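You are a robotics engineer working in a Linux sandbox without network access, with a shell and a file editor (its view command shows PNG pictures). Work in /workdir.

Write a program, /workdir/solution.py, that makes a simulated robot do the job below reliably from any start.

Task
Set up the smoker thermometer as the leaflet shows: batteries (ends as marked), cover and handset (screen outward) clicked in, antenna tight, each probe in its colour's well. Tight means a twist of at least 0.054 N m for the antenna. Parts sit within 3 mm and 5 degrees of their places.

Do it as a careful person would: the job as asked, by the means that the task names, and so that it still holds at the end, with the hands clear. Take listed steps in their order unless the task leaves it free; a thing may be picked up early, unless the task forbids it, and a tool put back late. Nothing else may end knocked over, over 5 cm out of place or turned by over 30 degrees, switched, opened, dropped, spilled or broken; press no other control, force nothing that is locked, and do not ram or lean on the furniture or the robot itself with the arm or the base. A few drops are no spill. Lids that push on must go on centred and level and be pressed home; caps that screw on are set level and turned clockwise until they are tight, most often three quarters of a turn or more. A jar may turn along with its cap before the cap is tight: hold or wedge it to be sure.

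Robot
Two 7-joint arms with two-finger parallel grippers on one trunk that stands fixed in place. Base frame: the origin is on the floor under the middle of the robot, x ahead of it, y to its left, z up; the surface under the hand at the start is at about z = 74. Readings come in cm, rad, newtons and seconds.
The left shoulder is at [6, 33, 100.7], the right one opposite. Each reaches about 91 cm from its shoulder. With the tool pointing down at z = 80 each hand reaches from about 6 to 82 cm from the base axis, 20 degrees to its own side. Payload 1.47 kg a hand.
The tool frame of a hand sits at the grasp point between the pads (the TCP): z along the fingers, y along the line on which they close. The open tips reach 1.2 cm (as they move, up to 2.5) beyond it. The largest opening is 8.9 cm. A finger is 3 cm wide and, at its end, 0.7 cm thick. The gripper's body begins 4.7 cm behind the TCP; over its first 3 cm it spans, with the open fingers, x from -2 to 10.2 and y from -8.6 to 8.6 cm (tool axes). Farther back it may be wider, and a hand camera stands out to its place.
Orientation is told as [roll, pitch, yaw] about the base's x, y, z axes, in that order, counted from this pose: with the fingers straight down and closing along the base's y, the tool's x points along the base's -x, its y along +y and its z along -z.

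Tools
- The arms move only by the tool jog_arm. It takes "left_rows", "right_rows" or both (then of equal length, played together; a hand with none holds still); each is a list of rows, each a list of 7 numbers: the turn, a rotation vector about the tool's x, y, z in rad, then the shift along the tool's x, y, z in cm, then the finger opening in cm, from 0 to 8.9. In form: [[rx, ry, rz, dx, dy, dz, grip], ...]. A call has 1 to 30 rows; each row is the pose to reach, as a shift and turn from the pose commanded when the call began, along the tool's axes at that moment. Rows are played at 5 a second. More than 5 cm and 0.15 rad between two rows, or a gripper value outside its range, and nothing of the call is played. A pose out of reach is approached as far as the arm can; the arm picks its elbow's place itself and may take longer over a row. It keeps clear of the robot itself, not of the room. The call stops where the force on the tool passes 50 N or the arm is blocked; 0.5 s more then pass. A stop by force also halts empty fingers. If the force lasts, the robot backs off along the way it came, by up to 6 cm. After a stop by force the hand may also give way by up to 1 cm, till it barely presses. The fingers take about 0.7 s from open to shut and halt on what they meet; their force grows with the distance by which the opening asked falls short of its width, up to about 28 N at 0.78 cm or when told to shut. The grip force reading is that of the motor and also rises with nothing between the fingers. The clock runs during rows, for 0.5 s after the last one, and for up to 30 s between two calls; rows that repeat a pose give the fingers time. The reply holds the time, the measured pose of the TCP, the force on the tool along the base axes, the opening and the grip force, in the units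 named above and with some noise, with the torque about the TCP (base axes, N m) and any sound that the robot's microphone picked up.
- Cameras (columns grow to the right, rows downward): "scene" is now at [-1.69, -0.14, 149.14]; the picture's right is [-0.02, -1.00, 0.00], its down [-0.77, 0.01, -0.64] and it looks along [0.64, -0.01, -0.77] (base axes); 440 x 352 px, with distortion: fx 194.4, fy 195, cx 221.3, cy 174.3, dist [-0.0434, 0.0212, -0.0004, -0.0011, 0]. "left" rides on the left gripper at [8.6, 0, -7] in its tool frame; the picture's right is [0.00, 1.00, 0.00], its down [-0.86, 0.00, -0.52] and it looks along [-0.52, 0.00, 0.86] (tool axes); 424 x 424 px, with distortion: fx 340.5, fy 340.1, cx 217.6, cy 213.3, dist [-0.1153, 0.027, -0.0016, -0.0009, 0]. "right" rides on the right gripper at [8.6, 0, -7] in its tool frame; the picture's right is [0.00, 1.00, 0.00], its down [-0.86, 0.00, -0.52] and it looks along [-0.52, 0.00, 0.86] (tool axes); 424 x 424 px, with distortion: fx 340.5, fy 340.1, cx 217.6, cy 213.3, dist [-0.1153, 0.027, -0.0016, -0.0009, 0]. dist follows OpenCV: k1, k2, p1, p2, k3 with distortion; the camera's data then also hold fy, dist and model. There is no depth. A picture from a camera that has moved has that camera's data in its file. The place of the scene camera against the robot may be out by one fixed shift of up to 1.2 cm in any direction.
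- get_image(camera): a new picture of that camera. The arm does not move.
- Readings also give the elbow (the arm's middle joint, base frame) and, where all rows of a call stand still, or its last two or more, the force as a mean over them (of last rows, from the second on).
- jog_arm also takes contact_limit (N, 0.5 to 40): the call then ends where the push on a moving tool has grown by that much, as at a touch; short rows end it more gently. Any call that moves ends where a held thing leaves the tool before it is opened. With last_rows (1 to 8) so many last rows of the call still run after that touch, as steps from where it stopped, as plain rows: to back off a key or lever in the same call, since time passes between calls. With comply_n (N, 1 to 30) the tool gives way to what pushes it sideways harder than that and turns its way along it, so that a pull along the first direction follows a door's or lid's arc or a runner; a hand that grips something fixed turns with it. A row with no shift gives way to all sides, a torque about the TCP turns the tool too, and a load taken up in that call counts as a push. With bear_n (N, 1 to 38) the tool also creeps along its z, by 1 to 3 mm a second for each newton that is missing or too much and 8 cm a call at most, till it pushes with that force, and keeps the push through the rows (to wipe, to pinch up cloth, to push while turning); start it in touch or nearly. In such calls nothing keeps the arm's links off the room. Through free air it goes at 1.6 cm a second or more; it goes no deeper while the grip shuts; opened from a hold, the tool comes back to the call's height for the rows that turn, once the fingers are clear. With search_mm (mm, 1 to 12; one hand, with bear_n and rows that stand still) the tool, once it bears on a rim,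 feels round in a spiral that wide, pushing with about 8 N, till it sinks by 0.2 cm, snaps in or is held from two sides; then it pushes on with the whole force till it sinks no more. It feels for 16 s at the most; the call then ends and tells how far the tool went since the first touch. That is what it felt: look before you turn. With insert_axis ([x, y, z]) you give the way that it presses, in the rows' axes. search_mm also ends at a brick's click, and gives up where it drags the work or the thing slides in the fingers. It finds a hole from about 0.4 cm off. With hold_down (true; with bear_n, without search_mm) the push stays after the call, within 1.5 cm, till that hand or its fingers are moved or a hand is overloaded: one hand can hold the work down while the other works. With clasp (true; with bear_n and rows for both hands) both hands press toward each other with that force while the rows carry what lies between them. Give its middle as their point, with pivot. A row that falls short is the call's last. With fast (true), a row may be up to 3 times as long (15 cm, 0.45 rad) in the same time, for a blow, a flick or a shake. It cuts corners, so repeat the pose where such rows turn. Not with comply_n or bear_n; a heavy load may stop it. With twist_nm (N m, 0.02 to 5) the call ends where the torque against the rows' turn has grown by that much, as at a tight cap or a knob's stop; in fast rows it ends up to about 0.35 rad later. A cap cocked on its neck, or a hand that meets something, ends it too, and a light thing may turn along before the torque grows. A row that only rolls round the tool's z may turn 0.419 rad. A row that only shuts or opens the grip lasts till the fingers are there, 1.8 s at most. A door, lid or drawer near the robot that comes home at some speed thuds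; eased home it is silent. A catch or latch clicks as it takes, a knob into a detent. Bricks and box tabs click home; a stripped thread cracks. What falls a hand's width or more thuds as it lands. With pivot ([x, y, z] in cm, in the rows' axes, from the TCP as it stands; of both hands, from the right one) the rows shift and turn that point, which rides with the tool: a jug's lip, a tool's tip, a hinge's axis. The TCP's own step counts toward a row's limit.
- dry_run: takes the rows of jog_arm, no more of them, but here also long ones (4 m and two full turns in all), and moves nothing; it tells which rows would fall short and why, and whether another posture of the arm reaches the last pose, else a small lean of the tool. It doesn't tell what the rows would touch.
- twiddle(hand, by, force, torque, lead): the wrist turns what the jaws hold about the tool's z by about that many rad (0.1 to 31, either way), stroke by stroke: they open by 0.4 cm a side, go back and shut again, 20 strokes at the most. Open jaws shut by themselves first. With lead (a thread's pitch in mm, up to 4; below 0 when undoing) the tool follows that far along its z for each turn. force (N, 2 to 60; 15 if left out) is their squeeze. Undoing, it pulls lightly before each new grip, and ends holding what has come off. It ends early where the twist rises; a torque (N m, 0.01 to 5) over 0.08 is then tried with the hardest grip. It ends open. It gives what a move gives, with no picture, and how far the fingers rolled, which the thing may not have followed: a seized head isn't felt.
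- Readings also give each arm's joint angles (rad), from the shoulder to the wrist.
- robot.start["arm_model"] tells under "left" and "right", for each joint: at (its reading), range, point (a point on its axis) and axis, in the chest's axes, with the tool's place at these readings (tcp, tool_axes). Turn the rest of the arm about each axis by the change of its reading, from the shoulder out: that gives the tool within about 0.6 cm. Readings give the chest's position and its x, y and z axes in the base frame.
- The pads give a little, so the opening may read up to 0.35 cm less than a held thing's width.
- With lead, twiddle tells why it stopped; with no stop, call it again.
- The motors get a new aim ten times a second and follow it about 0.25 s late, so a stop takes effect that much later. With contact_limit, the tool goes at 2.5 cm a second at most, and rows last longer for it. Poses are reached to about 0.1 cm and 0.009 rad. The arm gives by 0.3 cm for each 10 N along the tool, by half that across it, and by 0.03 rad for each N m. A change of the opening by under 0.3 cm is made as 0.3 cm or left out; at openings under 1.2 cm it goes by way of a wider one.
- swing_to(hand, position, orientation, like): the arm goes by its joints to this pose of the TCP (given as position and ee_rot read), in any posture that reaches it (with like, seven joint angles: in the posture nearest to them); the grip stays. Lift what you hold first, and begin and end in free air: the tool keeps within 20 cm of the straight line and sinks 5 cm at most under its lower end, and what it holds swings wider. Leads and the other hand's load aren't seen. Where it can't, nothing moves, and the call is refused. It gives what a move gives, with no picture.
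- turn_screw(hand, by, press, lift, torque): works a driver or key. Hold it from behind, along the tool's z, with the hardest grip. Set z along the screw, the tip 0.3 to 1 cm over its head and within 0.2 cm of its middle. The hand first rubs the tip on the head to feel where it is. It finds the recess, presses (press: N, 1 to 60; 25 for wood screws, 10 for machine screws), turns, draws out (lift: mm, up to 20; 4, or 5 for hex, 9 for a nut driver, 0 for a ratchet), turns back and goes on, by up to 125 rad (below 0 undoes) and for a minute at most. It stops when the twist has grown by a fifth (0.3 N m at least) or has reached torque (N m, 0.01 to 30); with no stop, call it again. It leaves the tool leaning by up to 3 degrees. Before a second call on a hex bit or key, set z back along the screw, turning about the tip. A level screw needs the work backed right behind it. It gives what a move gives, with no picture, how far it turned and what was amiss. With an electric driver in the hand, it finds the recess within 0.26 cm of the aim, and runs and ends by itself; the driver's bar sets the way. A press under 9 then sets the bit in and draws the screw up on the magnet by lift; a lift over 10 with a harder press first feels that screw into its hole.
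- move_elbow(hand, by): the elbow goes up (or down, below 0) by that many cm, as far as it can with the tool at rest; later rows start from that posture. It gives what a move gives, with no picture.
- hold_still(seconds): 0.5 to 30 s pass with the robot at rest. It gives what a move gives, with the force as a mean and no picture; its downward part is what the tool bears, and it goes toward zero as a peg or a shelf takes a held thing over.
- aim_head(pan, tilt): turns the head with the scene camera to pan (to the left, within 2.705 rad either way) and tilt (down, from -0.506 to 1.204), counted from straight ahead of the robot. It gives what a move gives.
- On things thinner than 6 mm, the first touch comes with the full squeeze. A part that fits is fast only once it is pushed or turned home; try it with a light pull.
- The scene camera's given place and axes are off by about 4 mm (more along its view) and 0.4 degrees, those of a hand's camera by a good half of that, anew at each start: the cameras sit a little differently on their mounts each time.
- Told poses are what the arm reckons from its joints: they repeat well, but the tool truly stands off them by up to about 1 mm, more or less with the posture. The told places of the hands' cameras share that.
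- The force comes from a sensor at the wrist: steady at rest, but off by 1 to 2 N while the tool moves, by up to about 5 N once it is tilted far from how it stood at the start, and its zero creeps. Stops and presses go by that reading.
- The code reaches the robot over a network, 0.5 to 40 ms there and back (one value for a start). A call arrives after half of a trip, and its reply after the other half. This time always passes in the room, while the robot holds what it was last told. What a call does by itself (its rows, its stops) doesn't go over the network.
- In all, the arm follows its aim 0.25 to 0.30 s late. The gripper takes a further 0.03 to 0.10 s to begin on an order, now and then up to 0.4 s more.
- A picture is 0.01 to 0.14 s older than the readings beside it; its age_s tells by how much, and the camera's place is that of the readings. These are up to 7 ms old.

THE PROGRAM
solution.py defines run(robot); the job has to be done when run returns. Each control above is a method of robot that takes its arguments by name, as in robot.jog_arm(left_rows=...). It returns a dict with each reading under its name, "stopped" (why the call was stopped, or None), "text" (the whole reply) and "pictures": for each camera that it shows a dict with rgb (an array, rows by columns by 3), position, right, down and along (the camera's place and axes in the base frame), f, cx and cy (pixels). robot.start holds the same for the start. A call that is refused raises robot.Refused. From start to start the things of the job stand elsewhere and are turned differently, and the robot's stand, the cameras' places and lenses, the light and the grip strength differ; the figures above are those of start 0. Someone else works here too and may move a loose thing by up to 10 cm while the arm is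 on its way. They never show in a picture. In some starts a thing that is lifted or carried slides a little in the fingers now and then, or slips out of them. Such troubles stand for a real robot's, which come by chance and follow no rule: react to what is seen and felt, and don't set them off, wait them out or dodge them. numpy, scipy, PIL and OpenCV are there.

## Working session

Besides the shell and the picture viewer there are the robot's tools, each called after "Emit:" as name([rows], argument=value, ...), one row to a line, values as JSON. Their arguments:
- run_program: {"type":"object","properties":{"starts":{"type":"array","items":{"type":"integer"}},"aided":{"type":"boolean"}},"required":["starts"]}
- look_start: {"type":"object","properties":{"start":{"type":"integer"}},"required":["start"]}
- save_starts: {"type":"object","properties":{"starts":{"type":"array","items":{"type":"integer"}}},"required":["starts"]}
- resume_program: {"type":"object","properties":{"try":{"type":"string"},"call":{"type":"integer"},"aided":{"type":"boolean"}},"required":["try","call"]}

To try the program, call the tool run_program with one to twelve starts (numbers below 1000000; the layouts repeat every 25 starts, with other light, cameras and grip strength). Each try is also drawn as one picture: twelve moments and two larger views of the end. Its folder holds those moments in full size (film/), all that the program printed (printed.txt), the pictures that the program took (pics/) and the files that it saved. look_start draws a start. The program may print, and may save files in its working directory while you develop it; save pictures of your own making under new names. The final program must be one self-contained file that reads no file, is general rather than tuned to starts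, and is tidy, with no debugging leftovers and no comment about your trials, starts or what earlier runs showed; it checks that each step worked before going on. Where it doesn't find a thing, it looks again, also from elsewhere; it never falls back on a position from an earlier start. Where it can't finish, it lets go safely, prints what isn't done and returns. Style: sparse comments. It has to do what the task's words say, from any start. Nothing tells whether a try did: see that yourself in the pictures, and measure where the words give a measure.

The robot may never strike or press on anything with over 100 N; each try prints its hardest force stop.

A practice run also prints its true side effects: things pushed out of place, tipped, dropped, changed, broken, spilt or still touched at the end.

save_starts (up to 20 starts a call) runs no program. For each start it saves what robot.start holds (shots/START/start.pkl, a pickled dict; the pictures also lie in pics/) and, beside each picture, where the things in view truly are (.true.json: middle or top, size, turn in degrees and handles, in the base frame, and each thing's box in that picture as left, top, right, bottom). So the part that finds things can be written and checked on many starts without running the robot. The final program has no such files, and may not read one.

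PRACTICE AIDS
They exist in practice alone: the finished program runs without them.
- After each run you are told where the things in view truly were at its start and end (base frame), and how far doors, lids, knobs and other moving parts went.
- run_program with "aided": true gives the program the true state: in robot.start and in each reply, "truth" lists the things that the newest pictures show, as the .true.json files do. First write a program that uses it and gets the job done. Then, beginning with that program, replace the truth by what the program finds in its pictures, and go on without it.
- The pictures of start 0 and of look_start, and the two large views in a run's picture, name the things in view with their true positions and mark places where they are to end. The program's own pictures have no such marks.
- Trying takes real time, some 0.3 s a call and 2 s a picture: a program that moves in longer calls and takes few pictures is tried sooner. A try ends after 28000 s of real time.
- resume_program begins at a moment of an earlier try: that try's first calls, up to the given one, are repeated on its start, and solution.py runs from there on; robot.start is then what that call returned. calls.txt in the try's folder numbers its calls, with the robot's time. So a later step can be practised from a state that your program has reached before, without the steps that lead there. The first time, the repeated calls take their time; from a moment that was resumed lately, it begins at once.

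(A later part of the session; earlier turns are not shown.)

```bash
cd /workdir && cat dev/lib.py dev/t1.py dev/collect.py dev/ml.py; cat tools_truth.py
```

```text
import pickle,glob,sys,time,types
sys.path.insert(0,'/workdir/dev')
for f in sorted(glob.glob('/workdir/src/[a-y]_*.py')): exec(compile(open(f).read(),f,'exec'))
from cam0 import save
np.set_printoptions(suppress=True,linewidth=170,precision=3)
LENS=pose(np.c_[Y,np.cross([-.517,0,.856],Y),unit(np.array([-.517,0,.856]))],[8.6,0,-7]);LENS[:3,1]=unit(LENS[:3,1])
class FakeArm:
    camera=Arm.camera
    def __init__(s,side): s.side=side;s.lens=LENS;s.mount=np.zeros(6);s.gains=np.ones(3);s.width=8.9
def load(run,src='cam'):
    log=pickle.load(open(glob.glob(f'/workdir/runs/*{run}/log.pkl')[-1],'rb'));arms={k:FakeArm(k) for k in('left','right')};V={}
    for i,c in enumerate(log):
        a=arms[c['side']];a.width=c['width'];v=View(c,a);v.truth=c.get('truth');v.name=c['name'];v.data=c
        if src!='cam': v.tool=c[src]
        V[c['name']]=V[i]=v
    return V,arms
def true_dock(V):
    for v in V.values():
        for t in v.truth:
            if t['name']=='thermometer dock': return pose(rot((t['yaw']+90)*DEG*Z),[*t['centre'][:2],75.2])
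def overlay(v,items,scale=2,crop=None,gamma=.65):
    m=cv2.resize((255*(np.clip(v.rgb,0,255)/255.)**gamma).astype('u1'),None,fx=scale,fy=scale,interpolation=cv2.INTER_CUBIC)
    for body,T,blocks in items:
        C=inv(v.pose)@T;E=outline(v,body,C,moved(inv(v.pose),blocks))
        if not len(E): continue
        uv=v.pixels(apply(C,E[:,0]));tg,n,w=trace(v,v.rgb,E,C,2)
        for p,e,k in zip(uv,np.linalg.norm(tg-uv,axis=1),w): cv2.circle(m,tuple(((p+.5)*scale*4-2).astype(int)),5,(255,0,255) if k==0 else (0,255,255) if e<.6 else (0,0,255),-1,cv2.LINE_AA,2)
    if crop is not None:
        c,r=crop;c=np.clip(c,r,424-r);m=m[int((c[1]-r)*scale):int((c[1]+r)*scale),int((c[0]-r)*scale):int((c[0]+r)*scale)].copy()
    return m
RUNS=[f.split('/')[-2][3:] for f in sorted(glob.glob('/workdir/runs/02[2-4]*/log.pkl'))]
from lib import *
def calib(views,arm,T,fing=False):
    body=dock_body();m0=arm.mount.copy();pv=shift(T[:3,3])
    tg=[(v,body,moved(v.tool,fingers(v.width))) for v in views]+([(v,finger_body(v.width),boxes()) for v in views] if fing else [])
    def place(x):
        m=m0+x[6:];C=inv(arm.lens@pose(rot(m[3:]),m[:3]));D=nudged(T,x,pv)
        return [C@inv(v.tool)@D for v in views]+([C]*len(views) if fing else [])
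    x,c=align(tg,place,[1,1,1,.003,.003,.05,.4,.4,.6,.006,.006,.006],(12,8,5,3,2,2));arm.mount=m0+x[6:]
    return nudged(T,x,pv),c
if __name__=='__main__':
  for src in('cam','T','aim'):
    out=[];ag=[];err=[]
    for run in RUNS:
        V,arms=load(run,src);D=true_dock(V)
        for side,names in(('left','s0 c0 c1 c2 back'),('right','c3 c4 c5')):
            vs=[V[n] for n in names.split() if n in V];T,c=calib(vs,arms[side],D);ag.append(agreement(c));err.append(np.r_[T[:3,3]-D[:3,3],rotvec(T)])
            for v in vs:
                if v.name[0]=='c': out.append(fit([v],dock_body(),T,[1,1,.01,1e-4,1e-4,.05],boxes(),(3,2))[0][:2,3]-T[:2,3])
    print(src,'per-view xy sd',np.std(out,0),'agree',np.mean(ag).round(3),np.min(ag).round(2),'err mean',np.mean(err,0),'sd',np.std(err,0))
  V,arms=load(RUNS[2]);D=true_dock(V);T,c=calib([V[n] for n in 's0 c0 c1 c2 back'.split()],arms['left'],D)
  save([overlay(V[n],[(dock_body(),T,moved(V[n].tool,fingers(V[n].width))),(finger_body(V[n].width),V[n].tool,boxes())]) for n in('c0','c2','b0','back')],2)

import pickle
def camera_pose(d): return pose(Rotation.from_matrix(np.c_[d['right'],d['down'],d['along']]).as_matrix(),d['position'])
class Bot:
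    def __init__(s,robot):
        s.robot=robot;s.last=robot.start;s.L=Arm(s,'left');s.R=Arm(s,'right');s.B=None;s.log=[]
    def call(s,name,**k):
        s.last=getattr(s.robot,name)(**k)
        if s.last['stopped']: print(name,s.last['stopped'])
        return s.last
    def make_room(s,arm):
        o=s.R if arm is s.L else s.L
        if arm.aim is not None and not getattr(s,'busy',0) and np.linalg.norm(o.aim-o.home)>.1:
            s.busy=1;o.travel(o.home);s.busy=0
    def obstacles(s,arm):
        if s.B is None: return boxes((0,150,-100,100,0,90))
        return moved(s.B,np.vstack([FLOORS,DOCK_BASE,DOCK_TOP,FIXTURES,boxes((3.5,5.5,-30,-15,0,12.6),(7.5,9.5,16.5,18.5,0,8),(-12,12,-36,36,0,3),(-8,0,-20,-12,0,8)),moved(shift([24,0,-1.2]),LEAFLET)]))
    def snap(s,arm,name):
        r=s.robot.get_image(camera=arm.side);c=r['pictures'][arm.side];c.update(T=arm.pose,aim=arm.aim,q=arm.joints,side=arm.side,width=arm.width,lens=arm.lens,truth=r.get('truth'),name=name);s.log.append(c);return c
    def look(s,arm,target,dist,yaw,pitch,name):
        for dy,dp in[(0,0),(15,0),(-15,0),(0,10),(0,-10),(30,0),(-30,0),(0,20),(0,-20),(60,0),(-60,0),(90,0),(-90,0)]:
            R=pointing_down((yaw+dy)*DEG,(pitch+dp)*DEG);T=pose(R,np.array(target)-R@arm.lens[:3,2]*dist-R@arm.lens[:3,3])
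            if arm.chain.posture(T) is not None and gap(arm.solids(T),s.obstacles(arm))>1:
                try: arm.travel(T)
                except Trouble as e: print(name,e);continue
                return s.snap(arm,name)
        print('no view',name)
def run(robot):
    b=Bot(robot);L,R=b.L,b.R
    c=b.look(L,[61,4,76],48,170,20,'s0');th={t['name']:t for t in c['truth']}
    D=np.array(th['thermometer dock']['centre']);D[2]=75.2;b.B=shift(D)
    b.look(L,D+[0,2,3],26,90,0,'c0');b.look(L,D+[0,2,3],26,-90,0,'c1');b.look(L,D+[0,2,3],26,-10,0,'c2')
    b.look(L,D+[0,24,0],38,180,15,'left')
    b.look(L,D+[12,8,0],34,180,25,'back')
    seen={}
    for c in b.log:
        for t in c['truth']: seen[t['name'],tuple(t['centre'])]=t
    def hover(arm,t,name,yaw,h,w):
        arm.set_grip(w)
        for dy in(0,180):
            T=pose(pointing_down((yaw+dy)*DEG),np.array(t['centre'])+[0,0,h])
            if arm.chain.posture(T) is not None and gap(arm.solids(T),b.obstacles(arm))>.5:
                try: arm.travel(T)
                except Trouble as e: print(name,e);continue
                return b.snap(arm,name)
        b.look(arm,t['centre'],22,0,-10,name)
    for i,t in enumerate(t for t in seen.values() if t['name']=='battery'): hover(L,t,'b%d'%i,t['yaw'],9,3)
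    for t in seen.values():
        if t['name']=='battery cover': hover(L,t,'cover',t['yaw']-90,10,4)
        if t['name']=='antenna': hover(L,t,'antenna',-90,10,4)
    R.set_grip(OPEN)
    b.look(R,D+[0,-3,3],26,90,0,'c3');b.look(R,D+[0,-3,3],26,-90,0,'c4');b.look(R,D+[0,-3,3],26,10,0,'c5')
    c=b.look(R,D+[-3,-22,0],38,180,15,'right')
    for t in c['truth']:
        if t['name']=='handset': hover(R,t,'handset',t['yaw']-90,12,7.5)
    R.set_grip(4)
    b.look(R,D+[4.5,-22.5,11],20,0,0,'rack')
    pickle.dump(b.log,open('log.pkl','wb'))
"""montage of logged pictures: ml.py cols scale run:name,name ..."""
import sys,pickle,glob,cv2,numpy as np
sys.path.insert(0,'/workdir/dev')
from cam0 import save
ims=[]
for a in sys.argv[3:]:
    r,_,names=a.partition(':')
    for f in sorted(glob.glob(f'/workdir/runs/*{r}/log.pkl')):
        for i,c in enumerate(pickle.load(open(f,'rb'))):
            if not names or c['name'] in names.split(',') or str(i) in names.split(','):
                m=cv2.resize(np.asarray(c['rgb']),None,fx=float(sys.argv[2]),fy=float(sys.argv[2]),interpolation=cv2.INTER_AREA if float(sys.argv[2])<1 else cv2.INTER_CUBIC).copy()
                cv2.putText(m,'%s %d %s'%(f.split('/')[-2][9:],i,c['name']),(3,12),0,.45,(0,255,255),1);ims.append(m)
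save(ims,int(sys.argv[1]))
import json,glob,numpy as np,pickle,sys
for s in range(25):
    d=pickle.load(open(f'shots/{s}/start.pkl','rb'))
    th={}
    for c in ['scene','left','right']:
        for t in json.load(open(f'shots/{s}/pics/000_{c}.true.json'))['things']:
            k=(t['name'],tuple(t['centre']))
            if k not in th: th[k]=t
    dock=[t['centre'] for t in th.values() if t['name']=='thermometer dock']
    if not dock:
        dock=[np.array(t['centre'])-[8.5,17.5,-1.3] for t in th.values() if t['name']=='antenna']
    if not dock:
        dock=[np.array(t['centre'])-[4.5,-20.5,1.2] for t in th.values() if t['name']=='red probe']
    dock=np.array(dock[0])
    print('== start',s,'dock',dock,'L',d['left_position'],'R',d['right_position'], 'probes',[(t['name'][0],round(t['centre'][1]-dock[1],1)) for t in th.values() if 'probe' in t['name']])
    for t in th.values():
        if t['name'] in('thermometer dock',): continue
        if ('probe' in t['name'] or 'board' in t['name'] or 'antenna' in t['name']): continue
        p=(np.array(t['centre'][:2])-dock[:2])
        print('   %-14s'%t['name'],np.round(p,1),'z %.1f'%(t['centre'][2]-75.2),'yaw',t['yaw'],'tilt',t['tilt'],np.round(np.array(t['foot_top_z'])-75.2,1))
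```

```bash
cd /workdir && python dev/ml.py 4 1 023_start101:s0,c0,c2,left,back,b0,b1,cover,antenna,right,handset,rack && python tools_truth.py | head -150
```

```text
== start 0 dock [59.2 -0.5 80.4] L [39.94, 23.45, 104.36] R [45.94, -65.67, 110.01] probes [('r', np.float64(-20.5)), ('y', np.float64(-28.5)), ('g', np.float64(-16.5)), ('b', np.float64(-24.5))]
   battery        [-18.7  24.3] z -0.5 yaw -90.0 tilt 109 [-1.4  0.4]
   battery        [-12.9  14.9] z 0.4 yaw -172.0 tilt 24 [-1.3  2.1]
   battery        [ 9.3 24.6] z 0.7 yaw 41.0 tilt 11 [-0.1  1.6]
   battery cover  [-2.3 28.5] z 1.1 yaw 148.0 tilt 0 [0.  2.2]
   handset        [ -3.6 -33.6] z 0.5 yaw 15.0 tilt 99 [-1.2  2.1]
== start 1 dock [59.2 -5.5 80.4] L [37.51, 11.14, 111.35] R [39.95, -23.36, 110.91] probes [('r', np.float64(-20.5)), ('y', np.float64(-28.5)), ('g', np.float64(-16.5)), ('b', np.float64(-24.5))]
   battery        [-18.6  10.9] z -0.5 yaw -72.0 tilt 162 [-1.4  0.4]
   battery        [18.7 33.2] z -0.5 yaw -42.0 tilt 22 [-1.4  0.5]
   battery        [15.9  0.1] z -0.5 yaw -92.0 tilt 34 [-1.5  0.5]
   battery cover  [-7.3 27.9] z 1.1 yaw -23.0 tilt 0 [0.  2.2]
   handset        [ -2.2 -29. ] z 0.9 yaw 95.0 tilt 90 [0.  1.8]
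== start 2 dock [ 64.2 -10.5  80.4] L [43.61, 15.55, 101.63] R [32.11, -63.38, 102.52] probes []
   battery        [-13.1  15.1] z 0.3 yaw -3.0 tilt 21 [-1.3  1.9]
   battery        [-8.7 25.5] z 0.7 yaw -105.0 tilt 11 [-0.1  1.6]
   battery        [11.2 24.6] z 0.7 yaw 82.0 tilt 11 [-0.1  1.6]
   battery cover  [ 2.  26.5] z 1.1 yaw -90.0 tilt 0 [0.  2.2]
   handset        [ -1.7 -26. ] z 0.9 yaw -71.0 tilt 90 [0.  1.8]
== start 3 dock [64.2  4.5 80.4] L [40.7, 21.97, 104.16] R [37.75, -57.42, 109.89] probes [('r', np.float64(-20.5)), ('y', np.float64(-28.5)), ('g', np.float64(-16.5)), ('b', np.float64(-24.5))]
   battery        [-5.2 23.9] z 0.7 yaw -143.0 tilt 11 [-0.1  1.6]
   battery        [-11.4  25.1] z 0.7 yaw 28.0 tilt 11 [-0.1  1.6]
   battery        [10.7  8.5] z 0.7 yaw -158.0 tilt 11 [-0.1  1.6]
   battery cover  [ 7.  25.6] z 1.1 yaw -166.0 tilt 0 [0.  2.2]
   handset        [-10.  -29.5] z 0.9 yaw -116.0 tilt 90 [0.  1.8]
== start 4 dock [59.2  9.5 80.4] L [43.51, 24.37, 101.91] R [49.43, -60.87, 103.32] probes [('r', np.float64(-20.5)), ('y', np.float64(-28.5)), ('g', np.float64(-16.5)), ('b', np.float64(-24.5))]
   battery        [-15.2  19.9] z -0.5 yaw 65.0 tilt 150 [-1.5  0.5]
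   battery        [-6.5 22.3] z 0.7 yaw 74.0 tilt 11 [-0.1  1.6]
   battery        [10.9 13.9] z 0.7 yaw 179.0 tilt 11 [-0.1  1.6]
   battery cover  [ 7.5 25.2] z 1.1 yaw -115.0 tilt 0 [0.  2.2]
   handset        [-10.4  -9.2] z 0.9 yaw -83.0 tilt 90 [0.  1.8]
== start 5 dock [64.2 -5.5 80.4] L [35.77, 16.05, 110.22] R [33.59, -62.05, 106.67] probes []
   battery        [-2.  16.7] z 1.1 yaw 92.0 tilt 1 [0.3 1.9]
   battery        [-11.5  21. ] z 0.7 yaw 93.0 tilt 11 [-0.1  1.6]
   battery        [10.1 12.1] z 0.7 yaw 35.0 tilt 11 [-0.1  1.6]
   battery cover  [10.8 30.8] z 0.5 yaw -173.0 tilt 8 [-1.3  2.3]
   handset        [ -1.1 -21.6] z 0.9 yaw 6.0 tilt 90 [0.  1.8]
== start 6 dock [64.2 -0.5 80.4] L [44.22, 13.75, 104.24] R [35.33, -60.27, 106.53] probes [('y', np.float64(-28.5))]
   battery        [-4.9 22.6] z 0.7 yaw 69.0 tilt 11 [-0.1  1.6]
   battery        [-7.2 30.4] z 0.7 yaw 130.0 tilt 11 [-0.1  1.6]
   battery        [10.1  2.1] z 0.7 yaw 177.0 tilt 11 [-0.1  1.6]
   battery cover  [10.9 31.7] z 0.5 yaw -77.0 tilt 8 [-1.3  2.3]
   handset        [ -3.8 -14.7] z 0.9 yaw -85.0 tilt 90 [0.  1.8]
== start 7 dock [64.2 -0.5 80.4] L [41.26, 20.88, 109.51] R [45.31, -66.45, 101.98] probes [('r', np.float64(-20.5)), ('y', np.float64(-28.5)), ('g', np.float64(-16.5)), ('b', np.float64(-24.5))]
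   battery        [-11.8  24. ] z 0.7 yaw -17.0 tilt 11 [-0.1  1.6]
   battery        [-2.1 17.5] z 1.1 yaw 90.0 tilt 5 [0.3 1.9]
   battery        [ 1.  18.7] z 0.7 yaw 102.0 tilt 11 [-0.1  1.6]
   battery cover  [ 0.8 29.7] z 0.6 yaw -6.0 tilt 8 [-1.2  2.4]
   handset        [ -8.3 -27.2] z 0.9 yaw -107.0 tilt 90 [0.  1.8]
== start 8 dock [59.2 -5.5 80.4] L [43.02, 17.06, 107.37] R [34.6, -61.06, 106.96] probes [('r', np.float64(-20.5)), ('y', np.float64(-28.5)), ('g', np.float64(-16.5)), ('b', np.float64(-24.5))]
   battery        [11.4 27. ] z 0.7 yaw 154.0 tilt 11 [-0.1  1.6]
   battery        [-2.1 17.5] z 1.1 yaw 90.0 tilt 5 [0.3 1.9]
   battery        [ 2.9 17.5] z 1.1 yaw -90.0 tilt 5 [0.3 1.9]
   battery cover  [-1.  27.9] z 1.1 yaw 83.0 tilt 0 [0.  2.2]
   handset        [-13.2 -26.7] z 0.6 yaw 102.0 tilt 77 [-1.3  2.5]
== start 9 dock [59.2 -0.5 80.4] L [43.32, 16.15, 104.18] R [35.08, -60.46, 103.79] probes [('r', np.float64(-20.5)), ('y', np.float64(-28.5)), ('b', np.float64(-24.5))]
   battery        [-9.1 24.5] z 0.7 yaw 97.0 tilt 11 [-0.1  1.6]
   battery        [-2.1 17.5] z 1.1 yaw 90.0 tilt 5 [0.3 1.9]
   battery        [10.6 -2.6] z 0.7 yaw -87.0 tilt 3 [0.  1.5]
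   battery cover  [-1.  29.4] z 0.6 yaw -178.0 tilt 7 [-1.1  2.3]
   handset        [-12.8 -12.7] z 0.7 yaw 91.0 tilt 74 [-1.3  2.7]
== start 10 dock [59.2 -5.5 80.4] L [41.88, 19.68, 104.9] R [35.02, -60.6, 105.63] probes [('r', np.float64(-20.5)), ('y', np.float64(-28.5)), ('g', np.float64(-16.5)), ('b', np.float64(-24.5))]
   battery        [ 2.8 27. ] z 0.7 yaw 107.0 tilt 11 [-0.1  1.6]
   battery        [ 9.4 29.6] z 0.7 yaw 164.0 tilt 11 [-0.1  1.6]
   battery        [ 9.  24.3] z 0.7 yaw -14.0 tilt 11 [-0.1  1.6]
   battery cover  [-10.2  26.5] z 0.6 yaw -94.0 tilt 7 [-1.1  2.3]
   handset        [-10.4 -16. ] z 0.9 yaw 143.0 tilt 90 [0.  1.8]
== start 11 dock [59.2  4.5 80.4] L [46.06, 27.01, 101.68] R [47.19, -64.14, 103.58] probes [('r', np.float64(-20.5)), ('y', np.float64(-28.5)), ('g', np.float64(-16.5)), ('b', np.float64(-24.5))]
   battery        [-10.9  24. ] z 0.7 yaw -54.0 tilt 0 [0.  1.4]
   battery        [-2.1 17.5] z 1.1 yaw 90.0 tilt 5 [0.3 1.9]
   battery        [10.1  9.1] z 0.7 yaw 93.0 tilt 0 [0.  1.4]
   battery cover  [ 9.4 29.2] z 0.6 yaw -166.0 tilt 7 [-1.2  2.4]
   handset        [-10.4  -5.3] z 0.9 yaw -4.0 tilt 90 [0.  1.8]
== start 12 dock [59.2  9.5 80.4] L [30.63, 64.53, 112.42] R [39.21, -55.34, 107.48] probes [('r', np.float64(-20.5)), ('y', np.float64(-28.5)), ('g', np.float64(-16.5)), ('b', np.float64(-24.5))]
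   battery        [ 5.4 28.2] z 0.7 yaw -88.0 tilt 21 [-0.2  1.7]
   battery        [11.2 25.1] z 0.7 yaw 116.0 tilt 11 [-0.1  1.6]
   battery cover  [-3.1 31.1] z 1.1 yaw 124.0 tilt 16 [-1.4  3.5]
   handset        [-11.9  -9.5] z 0.9 yaw 165.0 tilt 90 [0.  1.8]
== start 13 dock [59.2  4.5 80.4] L [36.76, 13.52, 108.63] R [45.14, -66.62, 106.36] probes [('r', np.float64(-20.5)), ('y', np.float64(-28.5)), ('g', np.float64(-16.5)), ('b', np.float64(-24.5))]
   battery        [-9.4 18.6] z 0.7 yaw -18.0 tilt 11 [-0.1  1.6]
   battery        [10.8 36.1] z -0.5 yaw -2.0 tilt 14 [-1.3  0.4]
   battery cover  [-7.  27.3] z 1.1 yaw 105.0 tilt 0 [0.  2.2]
   handset        [ -4.2 -24.8] z 3.9 yaw -147.0 tilt 0 [0.  7.8]
== start 14 dock [64.2 -5.5 80.4] L [37.61, 10.87, 109.74] R [34.0, -61.64, 105.87] probes [('r', np.float64(-20.5)), ('y', np.float64(-28.5)), ('g', np.float64(-16.5)), ('b', np.float64(-24.5))]
   battery        [-2.9 17.1] z 0.7 yaw -13.0 tilt 78 [-0.1  1.6]
   battery        [-9.  24.5] z 0.7 yaw 41.0 tilt 31 [-0.3  1.7]
   battery        [ 2.9 17.5] z 1.1 yaw -90.0 tilt 5 [0.3 1.9]
   battery cover  [ 0.  30.2] z 0.6 yaw -164.0 tilt 8 [-1.3  2.4]
   handset        [ -5.6 -27.6] z 0.9 yaw -99.0 tilt 90 [0.  1.8]
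== start 15 dock [59.2 -0.5 80.4] L [40.53, 22.23, 105.22] R [44.63, -67.26, 99.38] probes [('r', np.float64(-20.5)), ('y', np.float64(-28.5)), ('g', np.float64(-16.5)), ('b', np.float64(-24.5))]
   battery        [-9.8 16.4] z 0.7 yaw -135.0 tilt 0 [0.  1.4]
   battery        [ 6.2 28.3] z 0.7 yaw -164.0 tilt 0 [0.  1.4]
   battery        [ 5.6 17.1] z 0.7 yaw -90.0 tilt 0 [0.  1.4]
   battery cover  [-4.9 29.3] z 1.1 yaw -61.0 tilt 0 [0.  2.2]
   handset        [ -4.4 -14.9] z 0.9 yaw -104.0 tilt 90 [0.  1.8]
== start 16 dock [59.2  4.5 80.4] L [33.32, 20.6, 112.36] R [47.79, -63.29, 104.59] probes [('r', np.float64(-20.5)), ('y', np.float64(-28.5)), ('g', np.float64(-16.5)), ('b', np.float64(-24.5))]
   battery        [-11.5  17.7] z 0.7 yaw 36.0 tilt 11 [-0.1  1.6]
   battery        [-2.1 17.5] z 1.1 yaw 90.0 tilt 5 [0.3 1.9]
   battery        [ 8.2 22.7] z 0.7 yaw 93.0 tilt 11 [-0.1  1.6]
   battery cover  [-2.8 28.4] z 1.1 yaw 71.0 tilt 0 [0.  2.2]
   handset        [-12.6  -7. ] z 0.8 yaw 42.0 tilt 81 [-1.2  2.8]
== start 17 dock [59.2 -5.5 80.4] L [43.66, 15.38, 104.65] R [34.48, -61.2, 106.49] probes [('y', np.float64(-28.5))]
   battery        [ 0.3 25.4] z 0.7 yaw -90.0 tilt 0 [0.  1.4]
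   battery        [-0.4 34.4] z -0.5 yaw -174.0 tilt 161 [-1.4  0.4]
   battery        [ 2.9 17.5] z 1.1 yaw -90.0 tilt 5 [0.3 1.9]
   battery cover  [ 9.8 26.2] z 1.1 yaw -174.0 tilt 0 [0.  2.2]
   handset        [ -8.7 -27.7] z 0.9 yaw 48.0 tilt 90 [0.  1.8]
== start 18 dock [59.2  9.5 80.4] L [45.12, 22.87, 109.38] R [38.4, -56.46, 109.55] probes [('r', np.float64(-20.5)), ('y', np.float64(-28.5)), ('g', np.float64(-16.5)), ('b', np.float64(-24.5))]
   battery        [-17.5  19.9] z -0.5 yaw -140.0 tilt 161 [-1.4  0.4]
   battery        [-10.4  24. ] z 0.7 yaw 140.0 tilt 11 [-0.1  1.6]
   battery cover  [ 4.7 26.5] z 1.1 yaw -94.0 tilt 0 [0.  2.2]
   handset        [-12.  -27.5] z 0.9 yaw -18.0 tilt 90 [0.  1.8]
== start 19 dock [64.2 -0.5 80.4] L [44.25, 13.68, 101.58] R [35.09, -60.55, 106.05] probes [('r', np.float64(-20.5)), ('y', np.float64(-28.5)), ('g', np.float64(-16.5)), ('b', np.float64(-24.5))]
   battery        [-9.  23.6] z 0.7 yaw -19.0 tilt 0 [0.  1.4]
   battery        [-2.1 17.5] z 1.1 yaw 90.0 tilt 5 [0.3 1.9]
   battery        [12.8 -2.5] z -0.5 yaw 91.0 tilt 0 [-1.2  0.2]
   battery cover  [ 5.7 26.1] z 1.1 yaw 44.0 tilt 0 [0.  2.2]
   handset        [-10.6  -1.7] z 0.9 yaw 13.0 tilt 90 [0.  1.8]
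== start 20 dock [64.2  9.5 80.4] L [40.24, 22.84, 110.7] R [40.36, -53.58, 106.12] probes [('r', np.float64(-20.5)), ('g', np.float64(-16.5)), ('b', np.float64(-24.5))]
   battery        [-10.5  27.2] z 0.7 yaw -38.0 tilt 11 [-0.1  1.6]
   battery        [-10.  13.] z 0.7 yaw 111.0 tilt 41 [-0.3  1.7]
   battery        [ 0.8 21.2] z 0.7 yaw 2.0 tilt 11 [-0.1  1.6]
   battery cover  [12.4 28. ] z 0.5 yaw -66.0 tilt 8 [-1.3  2.3]
   handset        [-11.5 -19.8] z 0.9 yaw 0.0 tilt 90 [0.  1.8]
== start 21 dock [64.2  9.5 80.4] L [36.7, 28.16, 109.35] R [39.39, -55.13, 107.54] probes []
   battery        [-11.3  17.6] z 0.7 yaw -123.0 tilt 11 [-0.1  1.6]
   battery        [-2.1 17.5] z 1.1 yaw 90.0 tilt 5 [0.3 1.9]
   battery        [10.5 13.8] z 0.7 yaw 20.0 tilt 11 [-0.1  1.6]
   battery cover  [-5.8 31.2] z 0.5 yaw -12.0 tilt 8 [-1.3  2.3]
   handset        [-12.5 -12.5] z 0.8 yaw 47.0 tilt 80 [-1.2  2.8]
== start 22 dock [ 59.2 -10.5  80.4] L [45.14, 10.33, 103.4] R [31.42, -63.89, 102.87] probes [('r', np.float64(-20.5)), ('y', np.float64(-28.5)), ('g', np.float64(-16.5)), ('b', np.float64(-24.5))]
   battery        [-8.5 17.8] z 0.7 yaw -177.0 tilt 0 [0.  1.4]
   battery        [-8.1 27.2] z 0.7 yaw 120.0 tilt 0 [0.  1.4]
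   battery        [ 2.9 17.5] z 1.1 yaw -90.0 tilt 5 [0.3 1.9]
   battery cover  [ 6.7 28.2] z 0.7 yaw 10.0 tilt 6 [-1.   2.4]
   handset        [-10.3 -29.1] z 0.9 yaw 114.0 tilt 90 [0.  1.8]
== start 23 dock [59.2 -5.5 80.4] L [36.99, 12.95, 109.55] R [40.04, -23.2, 109.37] probes [('r', np.float64(-20.5)), ('y', np.float64(-28.5)), ('g', np.float64(-16.5)), ('b', np.float64(-24.5))]
   battery        [-10.8  18.4] z 0.7 yaw -180.0 tilt 11 [-0.1  1.6]
   battery        [-3.5 27.1] z 0.7 yaw 115.0 tilt 11 [-0.1  1.6]
   battery        [ 9.6 10.3] z 0.7 yaw -65.0 tilt 40 [-0.3  1.7]
   battery cover  [10.1 30.4] z 0.6 yaw 156.0 tilt 8 [-1.3  2.4]
   handset        [-10.2  -5.3] z 0.9 yaw 169.0 tilt 90 [0.  1.8]
== start 24 dock [59.2  9.5 80.4] L [37.91, 26.61, 111.06] R [40.33, -53.57, 103.28] probes [('r', np.float64(-20.5)), ('y', np.float64(-28.5)), ('b', np.float64(-24.5))]
   battery        [-10.8  20.9] z 0.7 yaw 173.0 tilt 11 [-0.1  1.6]
   battery        [-2.1 17.5] z 1.1 yaw 90.0 tilt 5 [0.3 1.9]
   battery        [ 8.9 23.4] z 0.7 yaw 145.0 tilt 11 [-0.1  1.6]
   battery cover  [-4.7 29. ] z 1.1 yaw 50.0 tilt 0 [0.  2.2]
   handset        [ -4.  -33.2] z 0.5 yaw 176.0 tilt 78 [-1.3  2.2]
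```

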